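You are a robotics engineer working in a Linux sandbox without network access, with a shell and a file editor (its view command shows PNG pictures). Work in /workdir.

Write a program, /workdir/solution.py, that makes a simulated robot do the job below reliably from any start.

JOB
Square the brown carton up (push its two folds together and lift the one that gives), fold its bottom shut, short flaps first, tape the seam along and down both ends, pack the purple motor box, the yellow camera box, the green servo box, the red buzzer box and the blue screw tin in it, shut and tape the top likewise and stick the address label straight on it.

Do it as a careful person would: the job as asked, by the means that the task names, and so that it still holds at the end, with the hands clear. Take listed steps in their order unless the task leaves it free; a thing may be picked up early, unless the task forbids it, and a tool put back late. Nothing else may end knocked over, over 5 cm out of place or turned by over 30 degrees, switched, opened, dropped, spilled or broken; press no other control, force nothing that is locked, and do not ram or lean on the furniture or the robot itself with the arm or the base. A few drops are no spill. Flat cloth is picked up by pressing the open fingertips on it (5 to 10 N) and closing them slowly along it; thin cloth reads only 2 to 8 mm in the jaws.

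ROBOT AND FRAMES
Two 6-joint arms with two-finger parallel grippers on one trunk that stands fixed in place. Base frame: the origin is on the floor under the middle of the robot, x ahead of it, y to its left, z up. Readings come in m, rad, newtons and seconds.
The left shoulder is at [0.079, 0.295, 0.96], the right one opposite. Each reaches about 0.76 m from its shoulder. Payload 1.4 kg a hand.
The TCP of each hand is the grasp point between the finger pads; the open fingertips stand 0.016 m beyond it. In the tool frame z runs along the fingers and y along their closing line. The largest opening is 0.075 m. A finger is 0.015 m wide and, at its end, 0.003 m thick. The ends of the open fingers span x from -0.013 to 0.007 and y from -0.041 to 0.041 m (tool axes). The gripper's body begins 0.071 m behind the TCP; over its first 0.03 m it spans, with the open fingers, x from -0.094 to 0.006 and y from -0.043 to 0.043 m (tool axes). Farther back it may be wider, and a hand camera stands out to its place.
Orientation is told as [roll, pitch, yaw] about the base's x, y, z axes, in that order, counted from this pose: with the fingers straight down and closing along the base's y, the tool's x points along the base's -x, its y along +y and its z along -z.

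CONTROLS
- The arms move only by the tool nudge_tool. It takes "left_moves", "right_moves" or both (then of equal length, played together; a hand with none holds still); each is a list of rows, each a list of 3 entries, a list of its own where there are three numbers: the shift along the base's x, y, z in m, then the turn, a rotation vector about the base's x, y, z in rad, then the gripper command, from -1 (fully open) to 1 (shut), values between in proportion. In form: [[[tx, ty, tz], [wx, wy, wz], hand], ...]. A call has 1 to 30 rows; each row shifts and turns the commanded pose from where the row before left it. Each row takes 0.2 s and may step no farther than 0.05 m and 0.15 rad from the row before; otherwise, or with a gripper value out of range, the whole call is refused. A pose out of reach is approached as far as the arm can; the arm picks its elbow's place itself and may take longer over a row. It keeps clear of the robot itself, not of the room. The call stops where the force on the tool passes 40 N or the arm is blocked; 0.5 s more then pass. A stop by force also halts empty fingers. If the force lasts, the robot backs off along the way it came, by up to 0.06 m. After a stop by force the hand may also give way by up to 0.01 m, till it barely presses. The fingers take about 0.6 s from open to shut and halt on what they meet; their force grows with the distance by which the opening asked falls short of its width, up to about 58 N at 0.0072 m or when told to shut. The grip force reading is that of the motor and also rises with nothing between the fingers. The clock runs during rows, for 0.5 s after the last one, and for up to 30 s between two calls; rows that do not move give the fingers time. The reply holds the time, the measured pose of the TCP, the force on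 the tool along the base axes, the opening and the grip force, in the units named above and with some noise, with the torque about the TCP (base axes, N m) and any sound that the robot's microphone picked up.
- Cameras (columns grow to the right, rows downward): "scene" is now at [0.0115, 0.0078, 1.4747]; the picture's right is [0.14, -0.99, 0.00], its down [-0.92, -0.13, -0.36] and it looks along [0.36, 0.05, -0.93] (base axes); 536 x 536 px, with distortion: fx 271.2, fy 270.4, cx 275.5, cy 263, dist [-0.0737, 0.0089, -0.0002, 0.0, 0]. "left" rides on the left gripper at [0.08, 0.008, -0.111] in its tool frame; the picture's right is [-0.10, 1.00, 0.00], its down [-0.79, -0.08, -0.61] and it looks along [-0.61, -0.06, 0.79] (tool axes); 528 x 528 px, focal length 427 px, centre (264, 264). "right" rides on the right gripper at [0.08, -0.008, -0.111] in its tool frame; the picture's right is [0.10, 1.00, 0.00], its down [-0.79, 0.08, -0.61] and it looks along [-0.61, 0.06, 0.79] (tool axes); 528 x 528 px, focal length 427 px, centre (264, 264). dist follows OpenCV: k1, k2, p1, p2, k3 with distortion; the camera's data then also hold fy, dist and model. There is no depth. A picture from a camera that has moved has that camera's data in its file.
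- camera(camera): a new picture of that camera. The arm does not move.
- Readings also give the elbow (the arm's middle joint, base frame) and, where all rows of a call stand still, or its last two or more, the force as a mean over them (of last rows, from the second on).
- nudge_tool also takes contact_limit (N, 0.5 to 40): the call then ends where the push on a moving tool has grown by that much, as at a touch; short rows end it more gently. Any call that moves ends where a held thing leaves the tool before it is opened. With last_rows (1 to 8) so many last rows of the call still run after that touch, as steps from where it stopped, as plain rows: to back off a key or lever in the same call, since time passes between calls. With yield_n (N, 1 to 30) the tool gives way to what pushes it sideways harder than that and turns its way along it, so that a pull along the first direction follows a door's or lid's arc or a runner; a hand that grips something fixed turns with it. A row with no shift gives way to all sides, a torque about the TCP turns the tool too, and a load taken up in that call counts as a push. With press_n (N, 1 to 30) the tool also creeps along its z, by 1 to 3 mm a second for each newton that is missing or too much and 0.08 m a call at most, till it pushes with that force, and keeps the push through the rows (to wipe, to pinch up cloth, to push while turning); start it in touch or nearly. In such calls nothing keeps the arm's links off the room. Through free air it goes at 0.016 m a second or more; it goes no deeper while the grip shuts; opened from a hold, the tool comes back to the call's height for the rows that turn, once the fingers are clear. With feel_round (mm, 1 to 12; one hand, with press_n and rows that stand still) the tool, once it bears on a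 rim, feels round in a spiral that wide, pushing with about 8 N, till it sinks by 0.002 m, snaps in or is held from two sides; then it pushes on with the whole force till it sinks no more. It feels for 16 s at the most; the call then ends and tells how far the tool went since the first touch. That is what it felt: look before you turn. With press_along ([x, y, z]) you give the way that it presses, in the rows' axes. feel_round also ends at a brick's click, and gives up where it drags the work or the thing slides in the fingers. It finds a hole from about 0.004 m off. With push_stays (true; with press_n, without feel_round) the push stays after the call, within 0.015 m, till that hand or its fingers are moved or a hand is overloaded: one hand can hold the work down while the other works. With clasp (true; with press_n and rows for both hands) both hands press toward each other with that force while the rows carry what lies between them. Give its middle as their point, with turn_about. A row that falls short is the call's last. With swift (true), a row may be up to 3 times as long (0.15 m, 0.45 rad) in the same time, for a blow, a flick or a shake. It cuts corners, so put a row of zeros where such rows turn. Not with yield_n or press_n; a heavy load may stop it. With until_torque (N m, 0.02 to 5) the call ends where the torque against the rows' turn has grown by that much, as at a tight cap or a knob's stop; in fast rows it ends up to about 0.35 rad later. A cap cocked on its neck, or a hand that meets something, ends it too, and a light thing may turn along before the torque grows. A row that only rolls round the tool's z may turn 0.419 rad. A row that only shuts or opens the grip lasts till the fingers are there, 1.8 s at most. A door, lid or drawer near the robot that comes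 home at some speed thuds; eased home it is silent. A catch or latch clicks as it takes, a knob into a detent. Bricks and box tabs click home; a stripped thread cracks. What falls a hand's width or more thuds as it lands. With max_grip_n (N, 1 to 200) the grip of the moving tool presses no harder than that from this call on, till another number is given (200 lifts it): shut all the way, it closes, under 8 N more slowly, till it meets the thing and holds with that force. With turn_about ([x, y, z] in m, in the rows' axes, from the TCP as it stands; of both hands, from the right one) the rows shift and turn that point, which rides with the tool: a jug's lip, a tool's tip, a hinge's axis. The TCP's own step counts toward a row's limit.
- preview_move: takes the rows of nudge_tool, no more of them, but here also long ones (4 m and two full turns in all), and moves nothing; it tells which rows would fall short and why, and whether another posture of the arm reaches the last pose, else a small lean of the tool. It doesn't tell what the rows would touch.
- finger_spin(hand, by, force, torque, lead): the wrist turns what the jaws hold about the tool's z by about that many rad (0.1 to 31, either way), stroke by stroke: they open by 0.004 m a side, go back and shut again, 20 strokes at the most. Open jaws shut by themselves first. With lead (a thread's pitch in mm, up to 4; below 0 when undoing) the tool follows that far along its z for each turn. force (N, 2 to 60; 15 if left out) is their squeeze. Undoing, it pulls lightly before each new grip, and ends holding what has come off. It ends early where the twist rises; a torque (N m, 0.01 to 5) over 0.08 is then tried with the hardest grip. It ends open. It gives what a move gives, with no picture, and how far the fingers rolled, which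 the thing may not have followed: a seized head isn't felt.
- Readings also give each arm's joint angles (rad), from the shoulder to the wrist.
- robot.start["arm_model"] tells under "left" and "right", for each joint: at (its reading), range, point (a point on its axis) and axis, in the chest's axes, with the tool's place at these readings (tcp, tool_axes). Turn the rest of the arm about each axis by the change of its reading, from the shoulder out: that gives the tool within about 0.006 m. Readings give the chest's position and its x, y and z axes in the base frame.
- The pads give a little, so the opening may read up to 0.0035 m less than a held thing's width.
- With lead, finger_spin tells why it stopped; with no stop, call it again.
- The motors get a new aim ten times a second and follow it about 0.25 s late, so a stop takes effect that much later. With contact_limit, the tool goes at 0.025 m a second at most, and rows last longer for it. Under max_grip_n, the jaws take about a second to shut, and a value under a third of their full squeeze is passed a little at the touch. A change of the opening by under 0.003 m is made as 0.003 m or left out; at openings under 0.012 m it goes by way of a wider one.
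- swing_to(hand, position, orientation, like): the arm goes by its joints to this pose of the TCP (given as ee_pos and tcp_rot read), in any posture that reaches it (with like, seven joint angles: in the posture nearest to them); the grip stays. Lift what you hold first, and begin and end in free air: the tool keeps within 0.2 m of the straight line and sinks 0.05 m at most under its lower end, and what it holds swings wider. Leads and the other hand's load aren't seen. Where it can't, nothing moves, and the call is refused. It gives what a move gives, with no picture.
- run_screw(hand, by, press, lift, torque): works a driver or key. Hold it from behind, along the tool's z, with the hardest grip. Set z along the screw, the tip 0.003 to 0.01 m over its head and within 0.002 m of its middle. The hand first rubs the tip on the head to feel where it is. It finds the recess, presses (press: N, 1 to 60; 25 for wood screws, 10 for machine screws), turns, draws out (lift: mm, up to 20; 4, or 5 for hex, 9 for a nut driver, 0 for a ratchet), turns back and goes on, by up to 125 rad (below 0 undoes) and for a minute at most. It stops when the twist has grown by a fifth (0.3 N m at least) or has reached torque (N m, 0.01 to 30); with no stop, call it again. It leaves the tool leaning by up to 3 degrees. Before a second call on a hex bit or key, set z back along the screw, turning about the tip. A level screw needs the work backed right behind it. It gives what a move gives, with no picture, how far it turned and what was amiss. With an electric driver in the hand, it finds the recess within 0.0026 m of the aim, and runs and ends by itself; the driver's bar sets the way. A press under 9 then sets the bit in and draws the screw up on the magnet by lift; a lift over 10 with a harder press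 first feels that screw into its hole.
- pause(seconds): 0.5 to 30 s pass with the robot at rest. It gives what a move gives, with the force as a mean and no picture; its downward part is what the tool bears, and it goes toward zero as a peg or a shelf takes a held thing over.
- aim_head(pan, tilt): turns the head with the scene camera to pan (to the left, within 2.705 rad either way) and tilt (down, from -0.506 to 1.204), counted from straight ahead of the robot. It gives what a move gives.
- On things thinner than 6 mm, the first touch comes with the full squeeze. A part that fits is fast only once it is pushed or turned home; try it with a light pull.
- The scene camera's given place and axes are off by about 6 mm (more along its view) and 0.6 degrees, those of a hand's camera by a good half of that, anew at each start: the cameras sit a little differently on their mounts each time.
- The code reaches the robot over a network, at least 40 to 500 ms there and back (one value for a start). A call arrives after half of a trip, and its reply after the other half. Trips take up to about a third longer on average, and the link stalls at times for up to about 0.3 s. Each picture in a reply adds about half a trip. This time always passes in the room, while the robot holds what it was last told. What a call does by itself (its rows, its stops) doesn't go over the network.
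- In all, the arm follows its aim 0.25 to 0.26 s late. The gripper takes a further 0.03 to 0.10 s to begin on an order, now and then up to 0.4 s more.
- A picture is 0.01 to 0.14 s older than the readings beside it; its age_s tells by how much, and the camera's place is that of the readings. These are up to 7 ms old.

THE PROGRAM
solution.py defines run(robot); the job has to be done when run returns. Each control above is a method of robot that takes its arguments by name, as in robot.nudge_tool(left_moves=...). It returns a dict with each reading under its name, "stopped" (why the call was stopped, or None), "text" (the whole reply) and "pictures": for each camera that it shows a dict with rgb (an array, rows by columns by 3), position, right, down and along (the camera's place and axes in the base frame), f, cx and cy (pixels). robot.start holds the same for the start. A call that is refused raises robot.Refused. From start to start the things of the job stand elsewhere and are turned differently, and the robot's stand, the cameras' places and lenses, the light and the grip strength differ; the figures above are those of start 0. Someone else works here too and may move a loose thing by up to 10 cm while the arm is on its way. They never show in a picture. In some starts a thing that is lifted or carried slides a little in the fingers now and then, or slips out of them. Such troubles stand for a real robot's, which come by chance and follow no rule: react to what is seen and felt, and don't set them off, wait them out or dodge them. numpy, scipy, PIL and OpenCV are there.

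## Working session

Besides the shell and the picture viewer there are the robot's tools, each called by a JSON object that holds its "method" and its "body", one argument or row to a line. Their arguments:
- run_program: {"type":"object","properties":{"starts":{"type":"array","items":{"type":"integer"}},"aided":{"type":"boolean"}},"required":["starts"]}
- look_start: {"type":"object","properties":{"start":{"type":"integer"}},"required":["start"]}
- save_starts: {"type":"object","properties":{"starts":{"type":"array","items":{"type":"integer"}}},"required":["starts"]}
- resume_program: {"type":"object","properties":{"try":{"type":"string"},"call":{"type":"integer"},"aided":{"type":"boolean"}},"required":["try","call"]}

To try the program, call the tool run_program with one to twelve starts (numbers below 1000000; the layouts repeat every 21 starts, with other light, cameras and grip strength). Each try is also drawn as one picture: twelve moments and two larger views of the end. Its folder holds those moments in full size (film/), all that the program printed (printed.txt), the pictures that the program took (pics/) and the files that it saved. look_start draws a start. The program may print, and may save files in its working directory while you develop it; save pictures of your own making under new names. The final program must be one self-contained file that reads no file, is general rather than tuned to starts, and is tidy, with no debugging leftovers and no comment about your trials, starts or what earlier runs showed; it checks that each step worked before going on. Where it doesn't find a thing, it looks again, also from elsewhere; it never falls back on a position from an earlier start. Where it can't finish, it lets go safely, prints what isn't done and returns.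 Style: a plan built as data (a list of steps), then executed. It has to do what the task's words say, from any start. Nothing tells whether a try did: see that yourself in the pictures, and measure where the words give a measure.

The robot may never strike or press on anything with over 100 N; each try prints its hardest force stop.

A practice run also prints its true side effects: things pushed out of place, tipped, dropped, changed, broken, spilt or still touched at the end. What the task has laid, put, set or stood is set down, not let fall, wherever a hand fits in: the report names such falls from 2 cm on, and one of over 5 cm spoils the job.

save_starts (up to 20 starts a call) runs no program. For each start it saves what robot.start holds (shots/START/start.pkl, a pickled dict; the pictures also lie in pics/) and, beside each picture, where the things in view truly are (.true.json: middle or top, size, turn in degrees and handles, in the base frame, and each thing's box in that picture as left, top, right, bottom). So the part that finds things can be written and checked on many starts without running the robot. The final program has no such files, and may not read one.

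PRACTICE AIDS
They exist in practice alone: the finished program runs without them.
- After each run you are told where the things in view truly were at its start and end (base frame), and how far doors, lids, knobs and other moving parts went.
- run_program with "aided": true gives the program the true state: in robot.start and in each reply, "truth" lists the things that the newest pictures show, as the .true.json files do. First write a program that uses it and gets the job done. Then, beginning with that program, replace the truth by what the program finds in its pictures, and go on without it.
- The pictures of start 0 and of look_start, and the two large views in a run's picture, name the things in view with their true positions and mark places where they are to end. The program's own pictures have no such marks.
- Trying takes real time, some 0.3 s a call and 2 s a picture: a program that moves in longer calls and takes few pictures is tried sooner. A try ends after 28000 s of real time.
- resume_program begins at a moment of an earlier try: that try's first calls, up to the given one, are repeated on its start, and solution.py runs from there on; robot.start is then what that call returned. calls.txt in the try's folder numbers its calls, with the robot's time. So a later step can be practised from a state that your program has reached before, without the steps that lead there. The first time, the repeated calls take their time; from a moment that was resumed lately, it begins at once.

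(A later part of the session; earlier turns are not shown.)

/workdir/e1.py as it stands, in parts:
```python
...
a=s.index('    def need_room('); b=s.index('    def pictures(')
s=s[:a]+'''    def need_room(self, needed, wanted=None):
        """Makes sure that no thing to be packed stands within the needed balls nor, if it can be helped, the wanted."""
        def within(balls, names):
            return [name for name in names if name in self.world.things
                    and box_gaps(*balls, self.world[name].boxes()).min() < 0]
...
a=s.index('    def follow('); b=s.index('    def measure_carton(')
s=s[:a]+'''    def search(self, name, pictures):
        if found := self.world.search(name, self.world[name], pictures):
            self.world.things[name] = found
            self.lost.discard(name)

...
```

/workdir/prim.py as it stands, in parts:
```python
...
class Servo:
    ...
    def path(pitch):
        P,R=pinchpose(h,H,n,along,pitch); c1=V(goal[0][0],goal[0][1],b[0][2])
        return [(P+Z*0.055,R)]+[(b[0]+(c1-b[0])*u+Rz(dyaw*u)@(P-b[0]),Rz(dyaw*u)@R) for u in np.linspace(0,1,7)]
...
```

```bash
cd /workdir; cat src/i_*.py; tail -75 runs/110_start72/calls.txt | cut -c1-200; ls runs/110_start72/pics | tail -50
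```

```text
# ---------------------------------------------------------------------------------------------------------------------
# Moving the standing carton, folding its flaps and turning it over
# ---------------------------------------------------------------------------------------------------------------------

# Where the carton is best reached for a job, as (x, y, yaw), half the length and width that it needs there, and the
# part of that which has to be on the table.
Spot = namedtuple('Spot', 'place half foot', defaults=[HALF[:2]])
OPENING_SPOT = Spot(vec(0.47, 0.05, 90), vec(0.21, 0.125), vec(0.11, 0.14))
SHORT_FLAP_SPOT = Spot(vec(0.45, 0.03, 90), vec(0.135, 0.1))
TAPING_SPOT = Spot(vec(0.45, 0.0, 158), vec(0.15, 0.11))
PACKING_SPOT = Spot(vec(0.44, 0.015, 90), vec(0.17, 0.1))
UPRIGHT, AJAR = 25, 60                                  # the angles up to which a flap counts as that


class Jammed(Trouble):
    """A flap does not give way."""


def work_spot(cell, spot):
    """The nearest place to a spot where the carton stands well on the table and clear of other things."""
    shifts = grid(np.arange(-0.05, 0.1, 0.01), np.arange(-0.08, 0.09, 0.01), [0]).T
    middles, R = level(spot.place, TABLE + 0.04) + shifts, yawed(spot.place[2])
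    area = middles[:, None] + grid(*(np.linspace(-h, h, 9) for h in spot.half), [0]).T @ R.T
    corners = middles[:, None] + grid(*((-h, h) for h in spot.foot), [0]).T @ R.T
    cost = norm(shifts) + 5 * np.maximum(-0.004 - cell.world[BENCH].room(corners).min(1), 0)
    for name, thing in cell.world.things.items():
        if name not in (BENCH, CARTON):
            overlap = np.maximum(0.01 - box_gaps(area - 0.02 * Z * (name in SIZES), 0, thing.boxes()).min(1), 0)
            cost += overlap * (1.5 if name in SIZES else 10)
    return level(middles[cost.argmin()], spot.place[2])


def drag(cell, goal):
    """Pinches a flap, if it can an upright one, and slides the carton to a place, or half way there."""
    carton, rig = cell.carton, cell.rig
    change, u = np.r_[goal[:2] - carton.place[:2], wrap(goal[2] - carton.place[2], 180)], np.linspace(0, 1, 7)
    fixed = cell.world.boxes(CARTON, BENCH, *cell.items())
    courses = [carton.place + change * np.stack([u ** k, u ** k, u ** (1 / k)], -1) for k in (1, 0.4, 2.5)]
    sweeps = [joined(*(carton.changed(place=place).balls(0.008) for place in course)) for course in courses]
    best = int(np.argmax([min(box_gaps(*sweep, fixed).min(), 0.01) for sweep in sweeps]))
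    cell.need_room(sweeps[best], joined(*(carton.changed(place=place).surroundings(0.024) for place in courses[best])))
    pitch, turn, aside = options(range(-50, 51, 10), (1, -1), (0, -0.03, 0.03))
    upright = np.abs(carton.flaps[1]).min() <= UPRIGHT
    sides, width = np.flatnonzero(np.abs(carton.flaps[1]) <= (UPRIGHT if upright else AJAR)), 0.05 if upright else 0.03
    require(len(sides), 'the carton has no flap to be drawn by')
    candidates = []
    for stops, side in itertools.product(([0, 0, 1, 2, 3, 4, 5, 6, 6], [0, 0, 1, 2, 3, 3]), sides):
        flap, places = carton.boxes()[3 * side + 2], courses[best][stops]
        up = Z if upright else flap.axes[:, 0]
        along, turns = flap.axes[:, 1], yawed(places[:, 2] - carton.place[2])
        point = flap.centre + flap.axes[:, 0] * (PINCH - FLAP / 2) + times(aside, along) - level(carton.place)
        p = level(places) + apply(turns, point)
        p[:, [0, -1]] += 0.055 * turns[[0, -1]] @ up
        R = turns @ tool(times(sin(pitch), along) - times(cos(pitch), up), times(turn, along))
        cost = 0.003 * np.abs(pitch) + 3 * np.abs(aside) + 0.5 * (pitch * turn > 25) + 0.5 * (len(stops) < 9)
        for hand in SIDE:
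            choice = cell.choose(hand, (p, R), width, cost, (CARTON,))
            candidates.append(choice._replace(index=places[-1]))
    choice = best_of(*candidates)
    hand, servo = choice.hand, Servo(rig)
    cell.travel(hand, choice.way[0], width)
    way = cell.confirm(CARTON, choice.way[:2], 'scene') + choice.way[2:]
    servo.follow(hand, way[:2])
    if caught := rig.jaws(hand, 0, max_grip_n=200) > 0.001:
        rig.go({hand: [shifted(pose, servo.lead[hand]) for pose in way[2:-1]]}, step=0.012, turn=0.08)
        servo.go({hand: way[-2]})
        cell.expect(CARTON, place=choice.index)
    rig.jaws(hand, 0.8 * width)
    rig.nudge(hand, way[-1][0] - way[-2][0])
    require(caught, 'the fingers missed the flap')


def slide_to(cell, spot, slack=1):
    for slack in slack + np.arange(5) / 4:
        cell.look(CARTON)
        cell.see_carton(skew=2, flaps=4)
        error = (goal := work_spot(cell, spot)) - cell.carton.place
        if norm(error[:2]) < 0.014 * slack and abs(wrap(error[2], 180)) < 4 * slack:
            return
        drag(cell, goal)
    raise Trouble('the carton does not get to its place')


def away(normal):
    """The level direction along a wall that leads away from the robot."""
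    along = np.cross(normal, Z)
    return along * np.sign(along[0])


def crease_short_flap(cell, hand):
    """One hand backs the opposite wall. The other folds the flap in with one finger and then squeezes it against its
    wall, so that it stays shut."""
    carton, rig, helper = cell.carton, cell.rig, OTHER[hand]
    side, hinge, out = carton.side(Y * SIDE[hand])
    ahead, push = away(out), 0.012
    lean, pitch, turn = options((38, 29), (5, 20, 35, 45), (1, -1))
    wall = carton.side(-out)[1] - 0.012 * ahead - 0.025 * Z
    poses = at(wall - times(vec(0.04, CARD / 2 - push), out), tool(leaning(out, lean) + times(tan(pitch), ahead),
                                                                  times(turn, ahead)), 0.018 * Z)
    brace = best_of(cell.choose(helper, poses, 0, 0.002 * (pitch - lean), (CARTON,)))

    a, r = np.arange(0, 111, 10), 0.058
    inside = np.r_[-0.035, -0.02, r * sin(a) - 0.005 * cos(a), 0.045, 0.03, 0.013, 0.003, 0.05, 0.05]
    height = np.r_[r, r, r * cos(a) + 0.002 * sin(a), [-0.02] * 5, 0.035]
    widths = np.r_[[OPEN] * (len(a) + 2), 0.055, 0.035, 0.02, 0, OPEN, OPEN]
    high, low = options(range(0, 51, 5), range(0, 36, 5))
    R = tool(leaning(ahead, low + (high - low) * (height + 0.02) / (r + 0.02)), -ahead)
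    poses = at(hinge - 0.012 * ahead + times(push - inside + widths / 2, out) + times(height, Z), R, TIP)
    cost = 0.002 * high + 0.005 * low + 0.002 * np.abs(high - low)
    fold = best_of(cell.choose(hand, poses, OPEN, cost, (CARTON,), other=brace.swept))

    way = [shifted(fold.way[0], 0.01 * out)] + [pose + (width,) for pose, width in zip(fold.way[1:], widths[1:])]
    (beside, against), way = cell.approach_carton({helper: brace.way, hand: way}, (0, OPEN)).values()
    rig.go({helper: against}, step=0.015)
    servo = Servo(rig, 0.02)
    try:
        for pose in way[1:-2]:
            servo.go({hand: pose}, hold=3 * (pose[2] == 0), max_grip_n=200)
    finally:
        rig.move({hand: shifted(way[-2], servo.lead[hand])}, 0.008, hold=1)
        rig.move({hand: way[-1]})
        rig.move({helper: beside})
    cell.carton.flaps[1, side] = 100


def fold_bottom_short_flaps(cell):
    for attempt in range(6):
        unfolded = [hand for hand, angle in zip(SIDE, cell.see_flap_pair()) if angle < 78]
        if not unfolded:
            return
        if abs(wrap(cell.carton.place[2] - SHORT_FLAP_SPOT.place[2], 180)) > 14:
            slide_to(cell, SHORT_FLAP_SPOT)
        crease_short_flap(cell, unfolded[0])
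    raise Trouble('a short flap does not stay shut')


def plan_flap(cell, hand, angles, gaps, reach, face, axes, spot, shift=0):
    """Chooses waypoints for a hand's tip on the flap on its side: at some angles, gaps and reaches from the hinge's
    shifted middle, on the outer (1) or inner (-1) face. axes(out, ahead, pitch) gives the tool's axes."""
    (_, hinge, out), pitch = cell.carton.side(Y * SIDE[hand]), options(range(0, 46, 5))[0]
    up, off = times(cos(angles), Z) - times(sin(angles), out), times(sin(angles), Z) + times(cos(angles), out)
    points = hinge + shift + times(reach, up) + times(face * (CARD / 2 + gaps), off)
    return cell.choose(hand, at(points, axes(out, away(out), pitch), spot), 0, 0.005 * pitch, (CARTON,))


def plan_flap_pair(cell, *course):
    return {hand: best_of(plan_flap(cell, hand, *course)).way for hand in SIDE}


def sweep_flap_pair(cell, ways, last, dwell=0, widths=(0, 0)):
    """Takes both hands through their waypoints: feeling its way up to the last one given, and briskly from there."""
    rig, ways, servo = cell.rig, cell.approach_carton(ways, widths), Servo(cell.rig)
    for i in range(last + 1):
        try:
            servo.go({hand: ways[hand][i] for hand in SIDE})
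            require(i < 2 or servo.worst() < 0.022, 'a flap jams')
        except Trouble as trouble:
            rig.move({hand: ways[hand][i::-1] for hand in SIDE}, 0.015)
            raise Jammed(str(trouble))
    if dwell:
        rig.call('pause', seconds=dwell)
    rig.go({hand: ways[hand][last + 1:] for hand in SIDE}, step=0.015)


def long_flap_course(first, last, start=0):
    """How a tip folds a long flap from one angle to another, which it reaches at waypoint 12, with a head start."""
    angles = np.r_[np.minimum(np.r_[first, first, np.linspace(first, last - 4, 10)] + start, last - 4),
                   last - vec(0, 24, 44), 0]
    gaps = np.r_[0.038, 0.018, np.linspace(0.0025, 0.0005, 11), 0.011, 0.016, 0]
    return angles, gaps, np.r_[[0.058] * 15, 0.085], 1, lambda out, ahead, pitch: tool(
        leaning(-out, 33) + times(tan(pitch * np.interp(angles, (0, 94), (1, 0.7))), ahead), -ahead), TIP


def unblock_long_flaps(cell, rank):
    """A short flap that stands too high blocks the long ones. One hand straddles a long flap, so that it backs the
    carton and holds the highest (rank 0) or the other short flap down. The other hand leans its long flap over it."""
    first, carton, width, plans = min(cell.see_flap_pair().min(), 0), cell.carton, 0.04, []
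    shift = 0.048 * sorted((carton.side(X), carton.side(-X)), key=lambda side: carton.flaps[1, side[0]])[rank][2]
    heights, inside = np.r_[0.1, 0.025, np.zeros(12), 0.025, 0.1], np.r_[0, 0, [width / 2 - CARD] * 11, 0, 0, 0]
    pitch = options(range(0, 21, 5))[0]
    for hand in SIDE:
        _, hinge, out = carton.side(Y * SIDE[hand])
        R = tool(leaning(away(out), pitch), -away(out))
        poses = at(hinge + shift - times(inside, out) + times(heights, Z), R, TIP)
        plans.append([cell.choose(hand, poses, width, 0.005 * pitch, (CARTON,)),
                      plan_flap(cell, OTHER[hand], *long_flap_course(first, 62), shift)])
    plan = max(plans, key=lambda plan: sum(choice.score for choice in plan))
    sweep_flap_pair(cell, {choice.hand: best_of(choice).way for choice in plan}, 12, widths=(width, 0))


def fold_long_flaps(cell):
    """Folds both long flaps down at once; they spring back half way. A flap that leans further than the other keeps
    its lead, so that the two pushes balance."""
    for attempt in range(4):
        now = cell.see_flap_pair()
        if now.min() > 42:
            return
        require(attempt < 3, 'the long flaps do not fold')
        starts = np.minimum(now - now.min(), 28) * (np.ptp(now) > 14)
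        ways = {hand: best_of(plan_flap(cell, hand, *long_flap_course(min(now.min(), 0), 94, start))).way
                for hand, start in zip(SIDE, starts)}
        try:
            sweep_flap_pair(cell, ways, 12)
            cell.expect_flap_pair(52)
        except Jammed:
            with contextlib.suppress(Jammed):
                unblock_long_flaps(cell, attempt % 2)


def flare_short_flaps(cell):
    """Bends the top's short flaps outwards, out of the way of the packing hands."""
    for attempt in range(4):
        now = cell.see_flap_pair()
        if now.max() < -22:
            return
        require(attempt < 3, 'the short flaps do not stay open')
        first = max(now.max(), 0)
        angles = np.r_[first, first, np.linspace(first + 10, -70, 6), -50, -30, -20]
        ways = plan_flap_pair(cell, angles, np.r_[0.022, 0.022, np.zeros(9)], np.r_[0.095, [0.055] * 9, 0.1], -1,
                              lambda out, ahead, pitch: tool(leaning(-out, 30) + times(tan(pitch), ahead), out),
                              CORNER)
        sweep_flap_pair(cell, ways, 7)
        cell.expect_flap_pair(-33)


def fold_top_short_flaps(cell):
    """Folds both short flaps far into the carton and holds them there, so that they spring back no more than level."""
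    for attempt in range(4):
        now = cell.see_flap_pair()
        if now.min() > 83 - 2 * attempt:
            return
        require(attempt < 3, 'the short flaps do not stay shut')
        first = min(now.min() - 5, 50)
        angles = np.r_[first, first, np.linspace(first, 128 + 5 * attempt, 13), 100, 80, 60, 40, 20]
        lean = np.interp(angles, (0, 100), (50, 29))
        ways = plan_flap_pair(cell, angles, np.r_[0.03, 0.015, np.zeros(17), 0.01], np.r_[0.07, [0.055] * 18, 0.07], 1,
                              lambda out, ahead, pitch: tool(leaning(-out, lean) + times(tan(pitch), ahead), out),
                              vec(-0.013, 0, 0.016))
        sweep_flap_pair(cell, ways, 14, 22)
        cell.expect_flap_pair(82)


def swing_over(cell):
    """Both hands clamp the open flaps that the carton stands on between their fingertips, off its middle. Lifted, it
    swings over about that line, and is set down on its taped end."""
    carton, rig, left = cell.carton, cell.rig, cell.carton.side(Y)[2]
    ahead, pivot = away(left), vec(0.04, 0, -0.088)
    turns = vec(0, 5, 10, 20, 30, 40, 50, 60, 70, 80, 90, 100, 110, 120, 131, 140, 150, 155, 160, 165, 170, 175, 180)
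    swing = about(-Y, turns)
    rise = np.maximum(*(apply(swing, pivot + vec(HALF[0], 0, z))[:, 2] for z in (LONG_HINGE + FLAP, 0.001 - HALF[2])))
    rise += np.interp(turns, (131, 150, 155), (0, 0.015, 0))
    forth = apply(swing, pivot + 0.012 * Z)[:, 0] + np.interp(turns, (0, 90, 140, 165), (0, 0.02, 0.03, -0.01))
    line = level(carton.place, TABLE) + times(forth, ahead) + times(rise, Z)
    line = np.vstack([line[0] + 0.02 * Z, line[0], line, line[-1], line[-1] + 0.05 * Z])
    gaps = np.r_[0.025, 0.008, np.zeros(len(turns)), 0.03, 0.035]
    cell.need_room(joined(carton.balls(0.006), carton.changed(place=carton.place + 0.025 * ahead).balls(0.006)))
    ways, (pitch, lean) = {}, options((40, 30, 50), (35, 28))
    for hand in SIDE:
        out, cost = left * SIDE[hand], 0.005 * np.abs(pitch - 40) - 0.01 * lean
        R = tool(leaning(-out, lean) + times(tan(pitch), ahead), -ahead)
        poses = at(line + times(HALF[1] + 0.002 + gaps, out), R, CORNER)
        ways[hand] = best_of(cell.choose(hand, poses, 0, cost, (CARTON,), room=0.008)).way
    ways, servo = cell.approach_carton(ways, (0, 0)), Servo(rig, 0.02)
    servo.go({hand: ways[hand][1] for hand in SIDE})
    servo.lead = {hand: lead / 2 for hand, lead in servo.lead.items()}
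    for stage in np.split(np.arange(2, len(turns) + 2), (1, 3, 5, 7, 9, 11, 13, 15, 17, 19, 21, 22)):
        servo.press({hand: [ways[hand][i] for i in stage] for hand in SIDE},
                    {hand: 7 * SIDE[hand] * left for hand in SIDE}, CORNER)
    rig.go({hand: ways[hand][-2:] for hand in SIDE}, step=0.008)
    cell.expect(CARTON, place=carton.place + ahead * (forth[-1] + pivot[0]), flaps=np.array([[90.0] * 4, [0.0] * 4]))


def turn_over(cell):
    bottom_up = np.array([[0.0] * 4, [90.0] * 4])
    for attempt in range(4):
        cell.look(CARTON)
        if cell.carton.changed(flaps=bottom_up).tape_shares(*cell.pictures('scene'))[0] < 0.4:
            cell.expect(CARTON, flaps=bottom_up[::-1].copy())
            return cell.see_carton(3, 1, 6)
        require(attempt < 3, 'the carton does not turn over')
        cell.expect(CARTON, flaps=bottom_up)
        swing_over(cell)

108 273.1 s nudge_tool
109 274.3 s nudge_tool
110 276.1 s nudge_tool
111 277.4 s nudge_tool
112 280.6 s nudge_tool
113 280.9 s camera
114 286.7 s nudge_tool
115 287.0 s camera
116 287.5 s camera
117 289.2 s nudge_tool
118 290.6 s nudge_tool
119 291.6 s nudge_tool
120 294.6 s nudge_tool
121 296.1 s nudge_tool
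122 297.9 s nudge_tool
123 298.9 s nudge_tool
124 300.3 s nudge_tool
125 301.5 s nudge_tool
126 303.3 s nudge_tool
127 304.7 s nudge_tool
128 308.1 s nudge_tool
129 308.4 s camera
130 316.7 s nudge_tool
131 317.0 s camera
132 317.5 s camera
133 319.6 s nudge_tool
134 320.6 s nudge_tool
135 322.3 s nudge_tool
136 323.3 s nudge_tool
137 325.6 s nudge_tool
138 327.6 s nudge_tool
139 329.0 s nudge_tool
140 330.4 s nudge_tool
141 332.0 s nudge_tool
142 333.6 s nudge_tool
143 335.2 s nudge_tool
144 336.6 s nudge_tool
145 337.9 s nudge_tool
146 339.3 s nudge_tool
147 340.7 s nudge_tool
148 342.2 s nudge_tool
149 343.6 s nudge_tool
150 356.4 s pause
151 360.0 s nudge_tool
152 362.0 s nudge_tool
153 369.7 s nudge_tool
154 370.0 s camera
155 381.4 s nudge_tool
156 381.6 s camera
157 383.0 s nudge_tool
158 384.7 s nudge_tool
159 386.3 s nudge_tool
160 393.4 s nudge_tool
161 393.6 s camera
162 400.2 s nudge_tool
163 400.5 s camera
164 402.0 s nudge_tool
165 403.4 s nudge_tool
166 404.6 s nudge_tool
167 406.2 s nudge_tool
168 412.5 s nudge_tool
169 412.7 s camera
170 421.7 s nudge_tool
171 422.0 s camera
172 423.4 s nudge_tool
173 425.1 s nudge_tool
174 426.7 s nudge_tool
175 432.4 s nudge_tool
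176 432.7 s camera
177 441.4 s nudge_tool
178 441.6 s camera
179 442.8 s nudge_tool
180 445.0 s nudge_tool
181 446.6 s nudge_tool
182 451.7 s nudge_tool
060_right.json
060_right.png
063_scene.json
063_scene.png
065_scene.json
065_scene.png
066_left.json
066_left.png
087_left.json
087_left.png
102_scene.json
102_scene.png
104_right.json
104_right.png
105_scene.json
105_scene.png
119_scene.json
119_scene.png
121_right.json
121_right.png
122_scene.json
122_scene.png
136_scene.json
136_scene.png
138_left.json
138_left.png
139_scene.json
139_scene.png
153_scene.json
153_scene.png
155_scene.json
155_scene.png
156_left.json
156_left.png
180_scene.json
180_scene.png
182_scene.json
182_scene.png
187_scene.json
187_scene.png
189_scene.json
189_scene.png
195_scene.json
195_scene.png
197_scene.json
197_scene.png
202_scene.json
202_scene.png
204_scene.json
204_scene.png
```

```bash
cd /workdir; cat > t85.py <<'E'
import glob,os,cv2,numpy as np,sys
def M(d):
    C=[l.split() for l in open(d+'/calls.txt') if l[0].isdigit()]; F=sorted(glob.glob(d+'/pics/*.png'),key=lambda f:int(os.path.basename(f).split('_')[0]))
    cams=[int(c[0]) for c in C if c[3]=='camera']; return dict(zip(cams,F[-len(cams):])),C
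def cut(f,t,x=100,y=100,w=340,s=340):
    im=cv2.imread(f); im=cv2.resize(im[y:y+w,x:x+w] if 'scene' in f else im,(s,s),interpolation=cv2.INTER_CUBIC); cv2.putText(im,t,(4,18),0,0.6,(255,255,255),2); return im
def sheet(I,f,n=5):
    I+=[I[0]*0]*(-len(I)%n); cv2.imwrite(f,np.vstack([np.hstack(I[i:i+n]) for i in range(0,len(I),n)]))
if __name__=='__main__':
    m,C=M('runs/110_start63'); sheet([cut(m[c],f'{c} {os.path.basename(m[c])}') for c in [c for c in m if 'scene' in m[c]][-20:]],'v/a.png')
    print([' '.join(c[:1]+c[3:]) for c in C[570:665]])
    m,C=M('runs/110_start72'); sheet([cut(m[c],f'{c} {os.path.basename(m[c])}') for c in [c for c in m][-22:] if 'right' not in m[c]],'v/b.png')
E
python t85.py; cat src/f_*.py
```

```text
['571 nudge_tool', '572 nudge_tool', '573 nudge_tool', '574 nudge_tool', '575 nudge_tool', '576 camera', '577 nudge_tool', '578 nudge_tool', '579 nudge_tool', '580 nudge_tool', '581 nudge_tool', '582 nudge_tool', '583 nudge_tool', '584 nudge_tool', '585 camera', '586 camera', '587 nudge_tool', '588 camera', '589 nudge_tool', '590 camera', '591 nudge_tool', '592 nudge_tool', '593 nudge_tool', '594 nudge_tool', '595 nudge_tool', '596 nudge_tool', '597 nudge_tool', '598 nudge_tool', '599 nudge_tool', '600 nudge_tool', '601 nudge_tool', '602 nudge_tool', '603 nudge_tool', '604 nudge_tool', '605 nudge_tool', '606 pause', '607 nudge_tool', '608 nudge_tool', '609 camera', '610 nudge_tool', '611 camera', '612 nudge_tool', '613 nudge_tool', '614 nudge_tool', '615 nudge_tool', '616 nudge_tool', '617 nudge_tool', '618 nudge_tool', '619 nudge_tool', '620 camera', '621 nudge_tool', '622 camera', '623 nudge_tool', '624 nudge_tool', '625 nudge_tool', '626 nudge_tool', '627 nudge_tool', '628 nudge_tool', '629 nudge_tool', '630 nudge_tool', '631 nudge_tool',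 '632 nudge_tool', '633 nudge_tool', '634 nudge_tool', '635 nudge_tool', '636 nudge_tool', '637 camera', '638 aim_head', '639 camera', '640 aim_head', '641 aim_head', '642 camera', '643 aim_head', '644 nudge_tool', '645 camera', '646 nudge_tool', '647 nudge_tool', '648 camera', '649 nudge_tool', '650 nudge_tool', '651 camera', '652 nudge_tool', '653 nudge_tool', '654 camera', '655 nudge_tool', '656 camera', '657 aim_head', '658 camera', '659 aim_head', '660 aim_head', '661 camera', '662 aim_head', '663 nudge_tool', '664 camera', '665 nudge_tool']

# ---------------------------------------------------------------------------------------------------------------------
# Finding the things, and calibrating arms and cameras against them
# ---------------------------------------------------------------------------------------------------------------------

BENCH, BOARD, CARTON, GUN, FEEDER = 'table', 'board', 'brown carton', 'tape gun', 'label feeder'
BODY = [Box(vec(0, 0, 0.79), np.eye(3), vec(0.165, 0.42, 0.108)), Box(vec(0, 0, 1.2), np.eye(3), vec(0.06, 0.05, 0.4))]
GOOD_MATCH = 0.3


class World:
    """What is known of the things that stand on the table."""

    def __init__(self, things=()):
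        self.things = dict(things)

    def __getitem__(self, name):
        return self.things[name]

    def having(self, changes):
        return World({name: thing for name, thing in {**self.things, **changes}.items() if thing})

    def boxes(self, *left_out):
        boxes = [box for name, thing in self.things.items() if name not in left_out for box in thing.boxes()]
        return BODY + boxes + ([self[BENCH].neighbour()] if BENCH in self.things else [])

    def screens(self, *left_out):
        """The solids that may hide something."""
        return [solid._replace(colour=None) for name, thing in self.things.items()
                if name not in left_out + (BENCH,) for solid in thing.solids()]

    def refine(self, name, thing, pictures, scale=1.0):
        """Fits the place of a thing that is about where it is thought to be."""
        screens = self.screens(name)
        result = fit(lambda place: (thing.changed(place=place).solids() + screens, pictures),
                     thing.place, thing.doubt * scale)
        return thing.changed(place=result.values), result

    def reshape(self, carton, pictures, place, skew, flaps=0.0):
        """Fits the carton's place, skew and upper flaps, each within some doubt."""
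        screens = self.screens(CARTON)
        expected = np.r_[carton.place, carton.skew, carton.flaps[1]]
        spread = np.r_[carton.doubt * place, skew, np.broadcast_to(flaps, 4)]

        def shaped(some):
            values = expected.copy()
            values[spread > 0] = some
            return carton.changed(place=values[:3], skew=values[3], flaps=np.array([carton.flaps[0], values[4:]]))

        result = fit(lambda some: (shaped(some).solids() + screens, pictures), expected[spread > 0],
                     spread[spread > 0], (1, 0.5, 0.25))
        return shaped(result.values), result

    def likeliest(self, states, pictures):
        """The one of some states of the carton that fits the pictures best, each fitted or else searched for."""
        fits = [self.reshape(state, pictures, 2.5, 1 if state.skew < 5 else 6) for state in states]
        if max(result.match for _, result in fits) < 1.4 * GOOD_MATCH:
            found = [self.search(CARTON, state, pictures) for state in states]
            fits += [self.reshape(state, pictures, 1, 1 if state.skew < 5 else 6) for state in found if state]
        return max((state for state, _ in fits), key=lambda state: agreement(state.solids(), pictures[0]))

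    def patches(self, name, thing, picture):
        """Middle and direction of the patches on the table that have a thing's colour and about its area."""
        step, z = 0.004, TABLE + thing.height + thing.mark[2]
        points = np.stack(np.broadcast_arrays(*np.ogrid[0.18:1.1:step, -0.66:0.66:step], z), -1)
        mask = sample(picture.likeness(thing.colour) * picture.clear, picture.project(points)) > 0.45
        if BENCH in self.things:
            mask &= self[BENCH].room(points) > (0.004 if thing.colour == 'card' else -0.015)
        for solid in self.screens(name, CARTON):
            mask[mask] = np.isinf(entry(solid.corners, picture.p, points[mask] - picture.p))
        mask = cv2.morphologyEx(mask.astype(np.uint8), cv2.MORPH_CLOSE, np.ones((3, 3)))
        mask = cv2.morphologyEx(mask, cv2.MORPH_OPEN, np.ones((3, 3)))
        _, labels, stats, _ = cv2.connectedComponentsWithStats(mask)
        misfit = np.abs(np.log(stats[1:, cv2.CC_STAT_AREA] * step ** 2 / thing.area))
        for index in np.argsort(misfit)[:min(3, (misfit < 1.5).sum())]:
            middle, (a, b), angle = cv2.minAreaRect((points[labels == index + 1][:, :2] * 1000).astype(np.float32))
            yield vec(*middle, 0) / 1000, angle + 90 * (b > a)

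    def search(self, name, thing, pictures):
        """Tries a thing on all patches of its colour. Returns it at the best place, or None."""
        best, score = None, 0.7 * GOOD_MATCH
        for picture in pictures:
            for middle, long_side in self.patches(name, thing, picture):
                for yaw in thing.yaws(long_side):
                    place = np.r_[(middle - yawed(yaw) @ thing.mark)[:2], yaw]
                    found, result = self.refine(name, thing.changed(place=place), pictures, 1.5)
                    merit = result.match * min(1, result.seen + 0.4) * found.credit(picture)
                    if merit > score:
                        best, score = found, merit
        return best and self.refine(name, best, pictures, 0.5)[0]

    def survey(self, pictures):
        """Looks for all that has not been found yet. Returns the names still missing."""
        wanted = {BENCH: Bench(), BOARD: Board(), CARTON: Carton(), GUN: Gun(), FEEDER: Feeder()}
        wanted.update({name: Item(name) for name in (PURPLE, YELLOW, GREEN, TIN, RED)})
        for name, thing in wanted.items():
            if name not in self.things and (found := self.search(name, thing, pictures)):
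                self.things[name] = found
        return [name for name in wanted if name not in self.things]


def calibrate(rig, world, pictures):
    """Fits the errors of head and arms, the places of the things and the joints' play in each picture (the first one
    is the head's) to the outlines: coarsely arm by arm, then picture by picture, and at last all together."""
    names = [name for name in world.things if name not in (BENCH, BOARD)]
    parts = [(np.zeros(6), vec(6, 6, 9, 10, 10, 10) / 1000)] + [(Arm.USUAL_ERRORS, Arm.ERROR_SPREAD)] * 2
    parts += [(np.zeros(6), np.full(6, 0.002))] * len(pictures[1:])
    parts += [(world[name].place, vec(0.02, 0.02, 10)) for name in names]
    expected, spread = (np.concatenate(column) for column in zip(*parts))
    slots = np.split(np.arange(len(expected)), np.cumsum([len(part[0]) for part in parts]))
    plays, places, values = slots[2:2 + len(pictures)], slots[2 + len(pictures):], expected.copy()

    @functools.lru_cache(64)
    def solids(name, *place):
        return world[name].changed(place=vec(*place)).solids()

    def stage(values, shown):
        rig.head_mount = values[slots[0]]
        for arm, slot in zip(rig.arms.values(), slots[1:]):
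            arm.set_errors(values[slot])
        return ([solid for name, slot in zip(names, places) for solid in solids(name, *values[slot])],
                [rig.placed(pictures[i], values[plays[i]]) for i in shown])

    def fit_some(slot, shown, widths, *rounds):
        def partial(some):
            values[slot] = some
            return stage(values, shown)
        result = fit(partial, values[slot], widths, *rounds)
        values[slot] = result.values
        return result.match

    for hand, slot in zip(rig.arms, slots[1:]):
        shown, coarse = [i for i, picture in enumerate(pictures) if picture.name == hand], [0, 1, 2, 4, *range(6, 12)]
        fit_some(slot[coarse], shown, 1.2 * spread[slot[coarse]] + 0.005, (1, 0.4, 0.2), (3,))
    matches = [fit_some(plays[i], [i], np.full(6, 0.02), (1, 0.4), (3, 2)) for i in range(1, len(pictures))]
    shown = [0] + [i + 1 for i, match in enumerate(matches) if match > GOOD_MATCH]
    result = fit(lambda values: stage(values, shown), expected, spread * 0.5, (), (3, 2, 1.2), values)
    stage(result.values, shown)
    for name, slot in zip(names, places):
        world[name].place = result.values[slot]
    for hand in SIDE:
        rig.renew_aim(hand)
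    return result.match, min(sum(pictures[i].name == hand for i in shown) for hand in SIDE)
```

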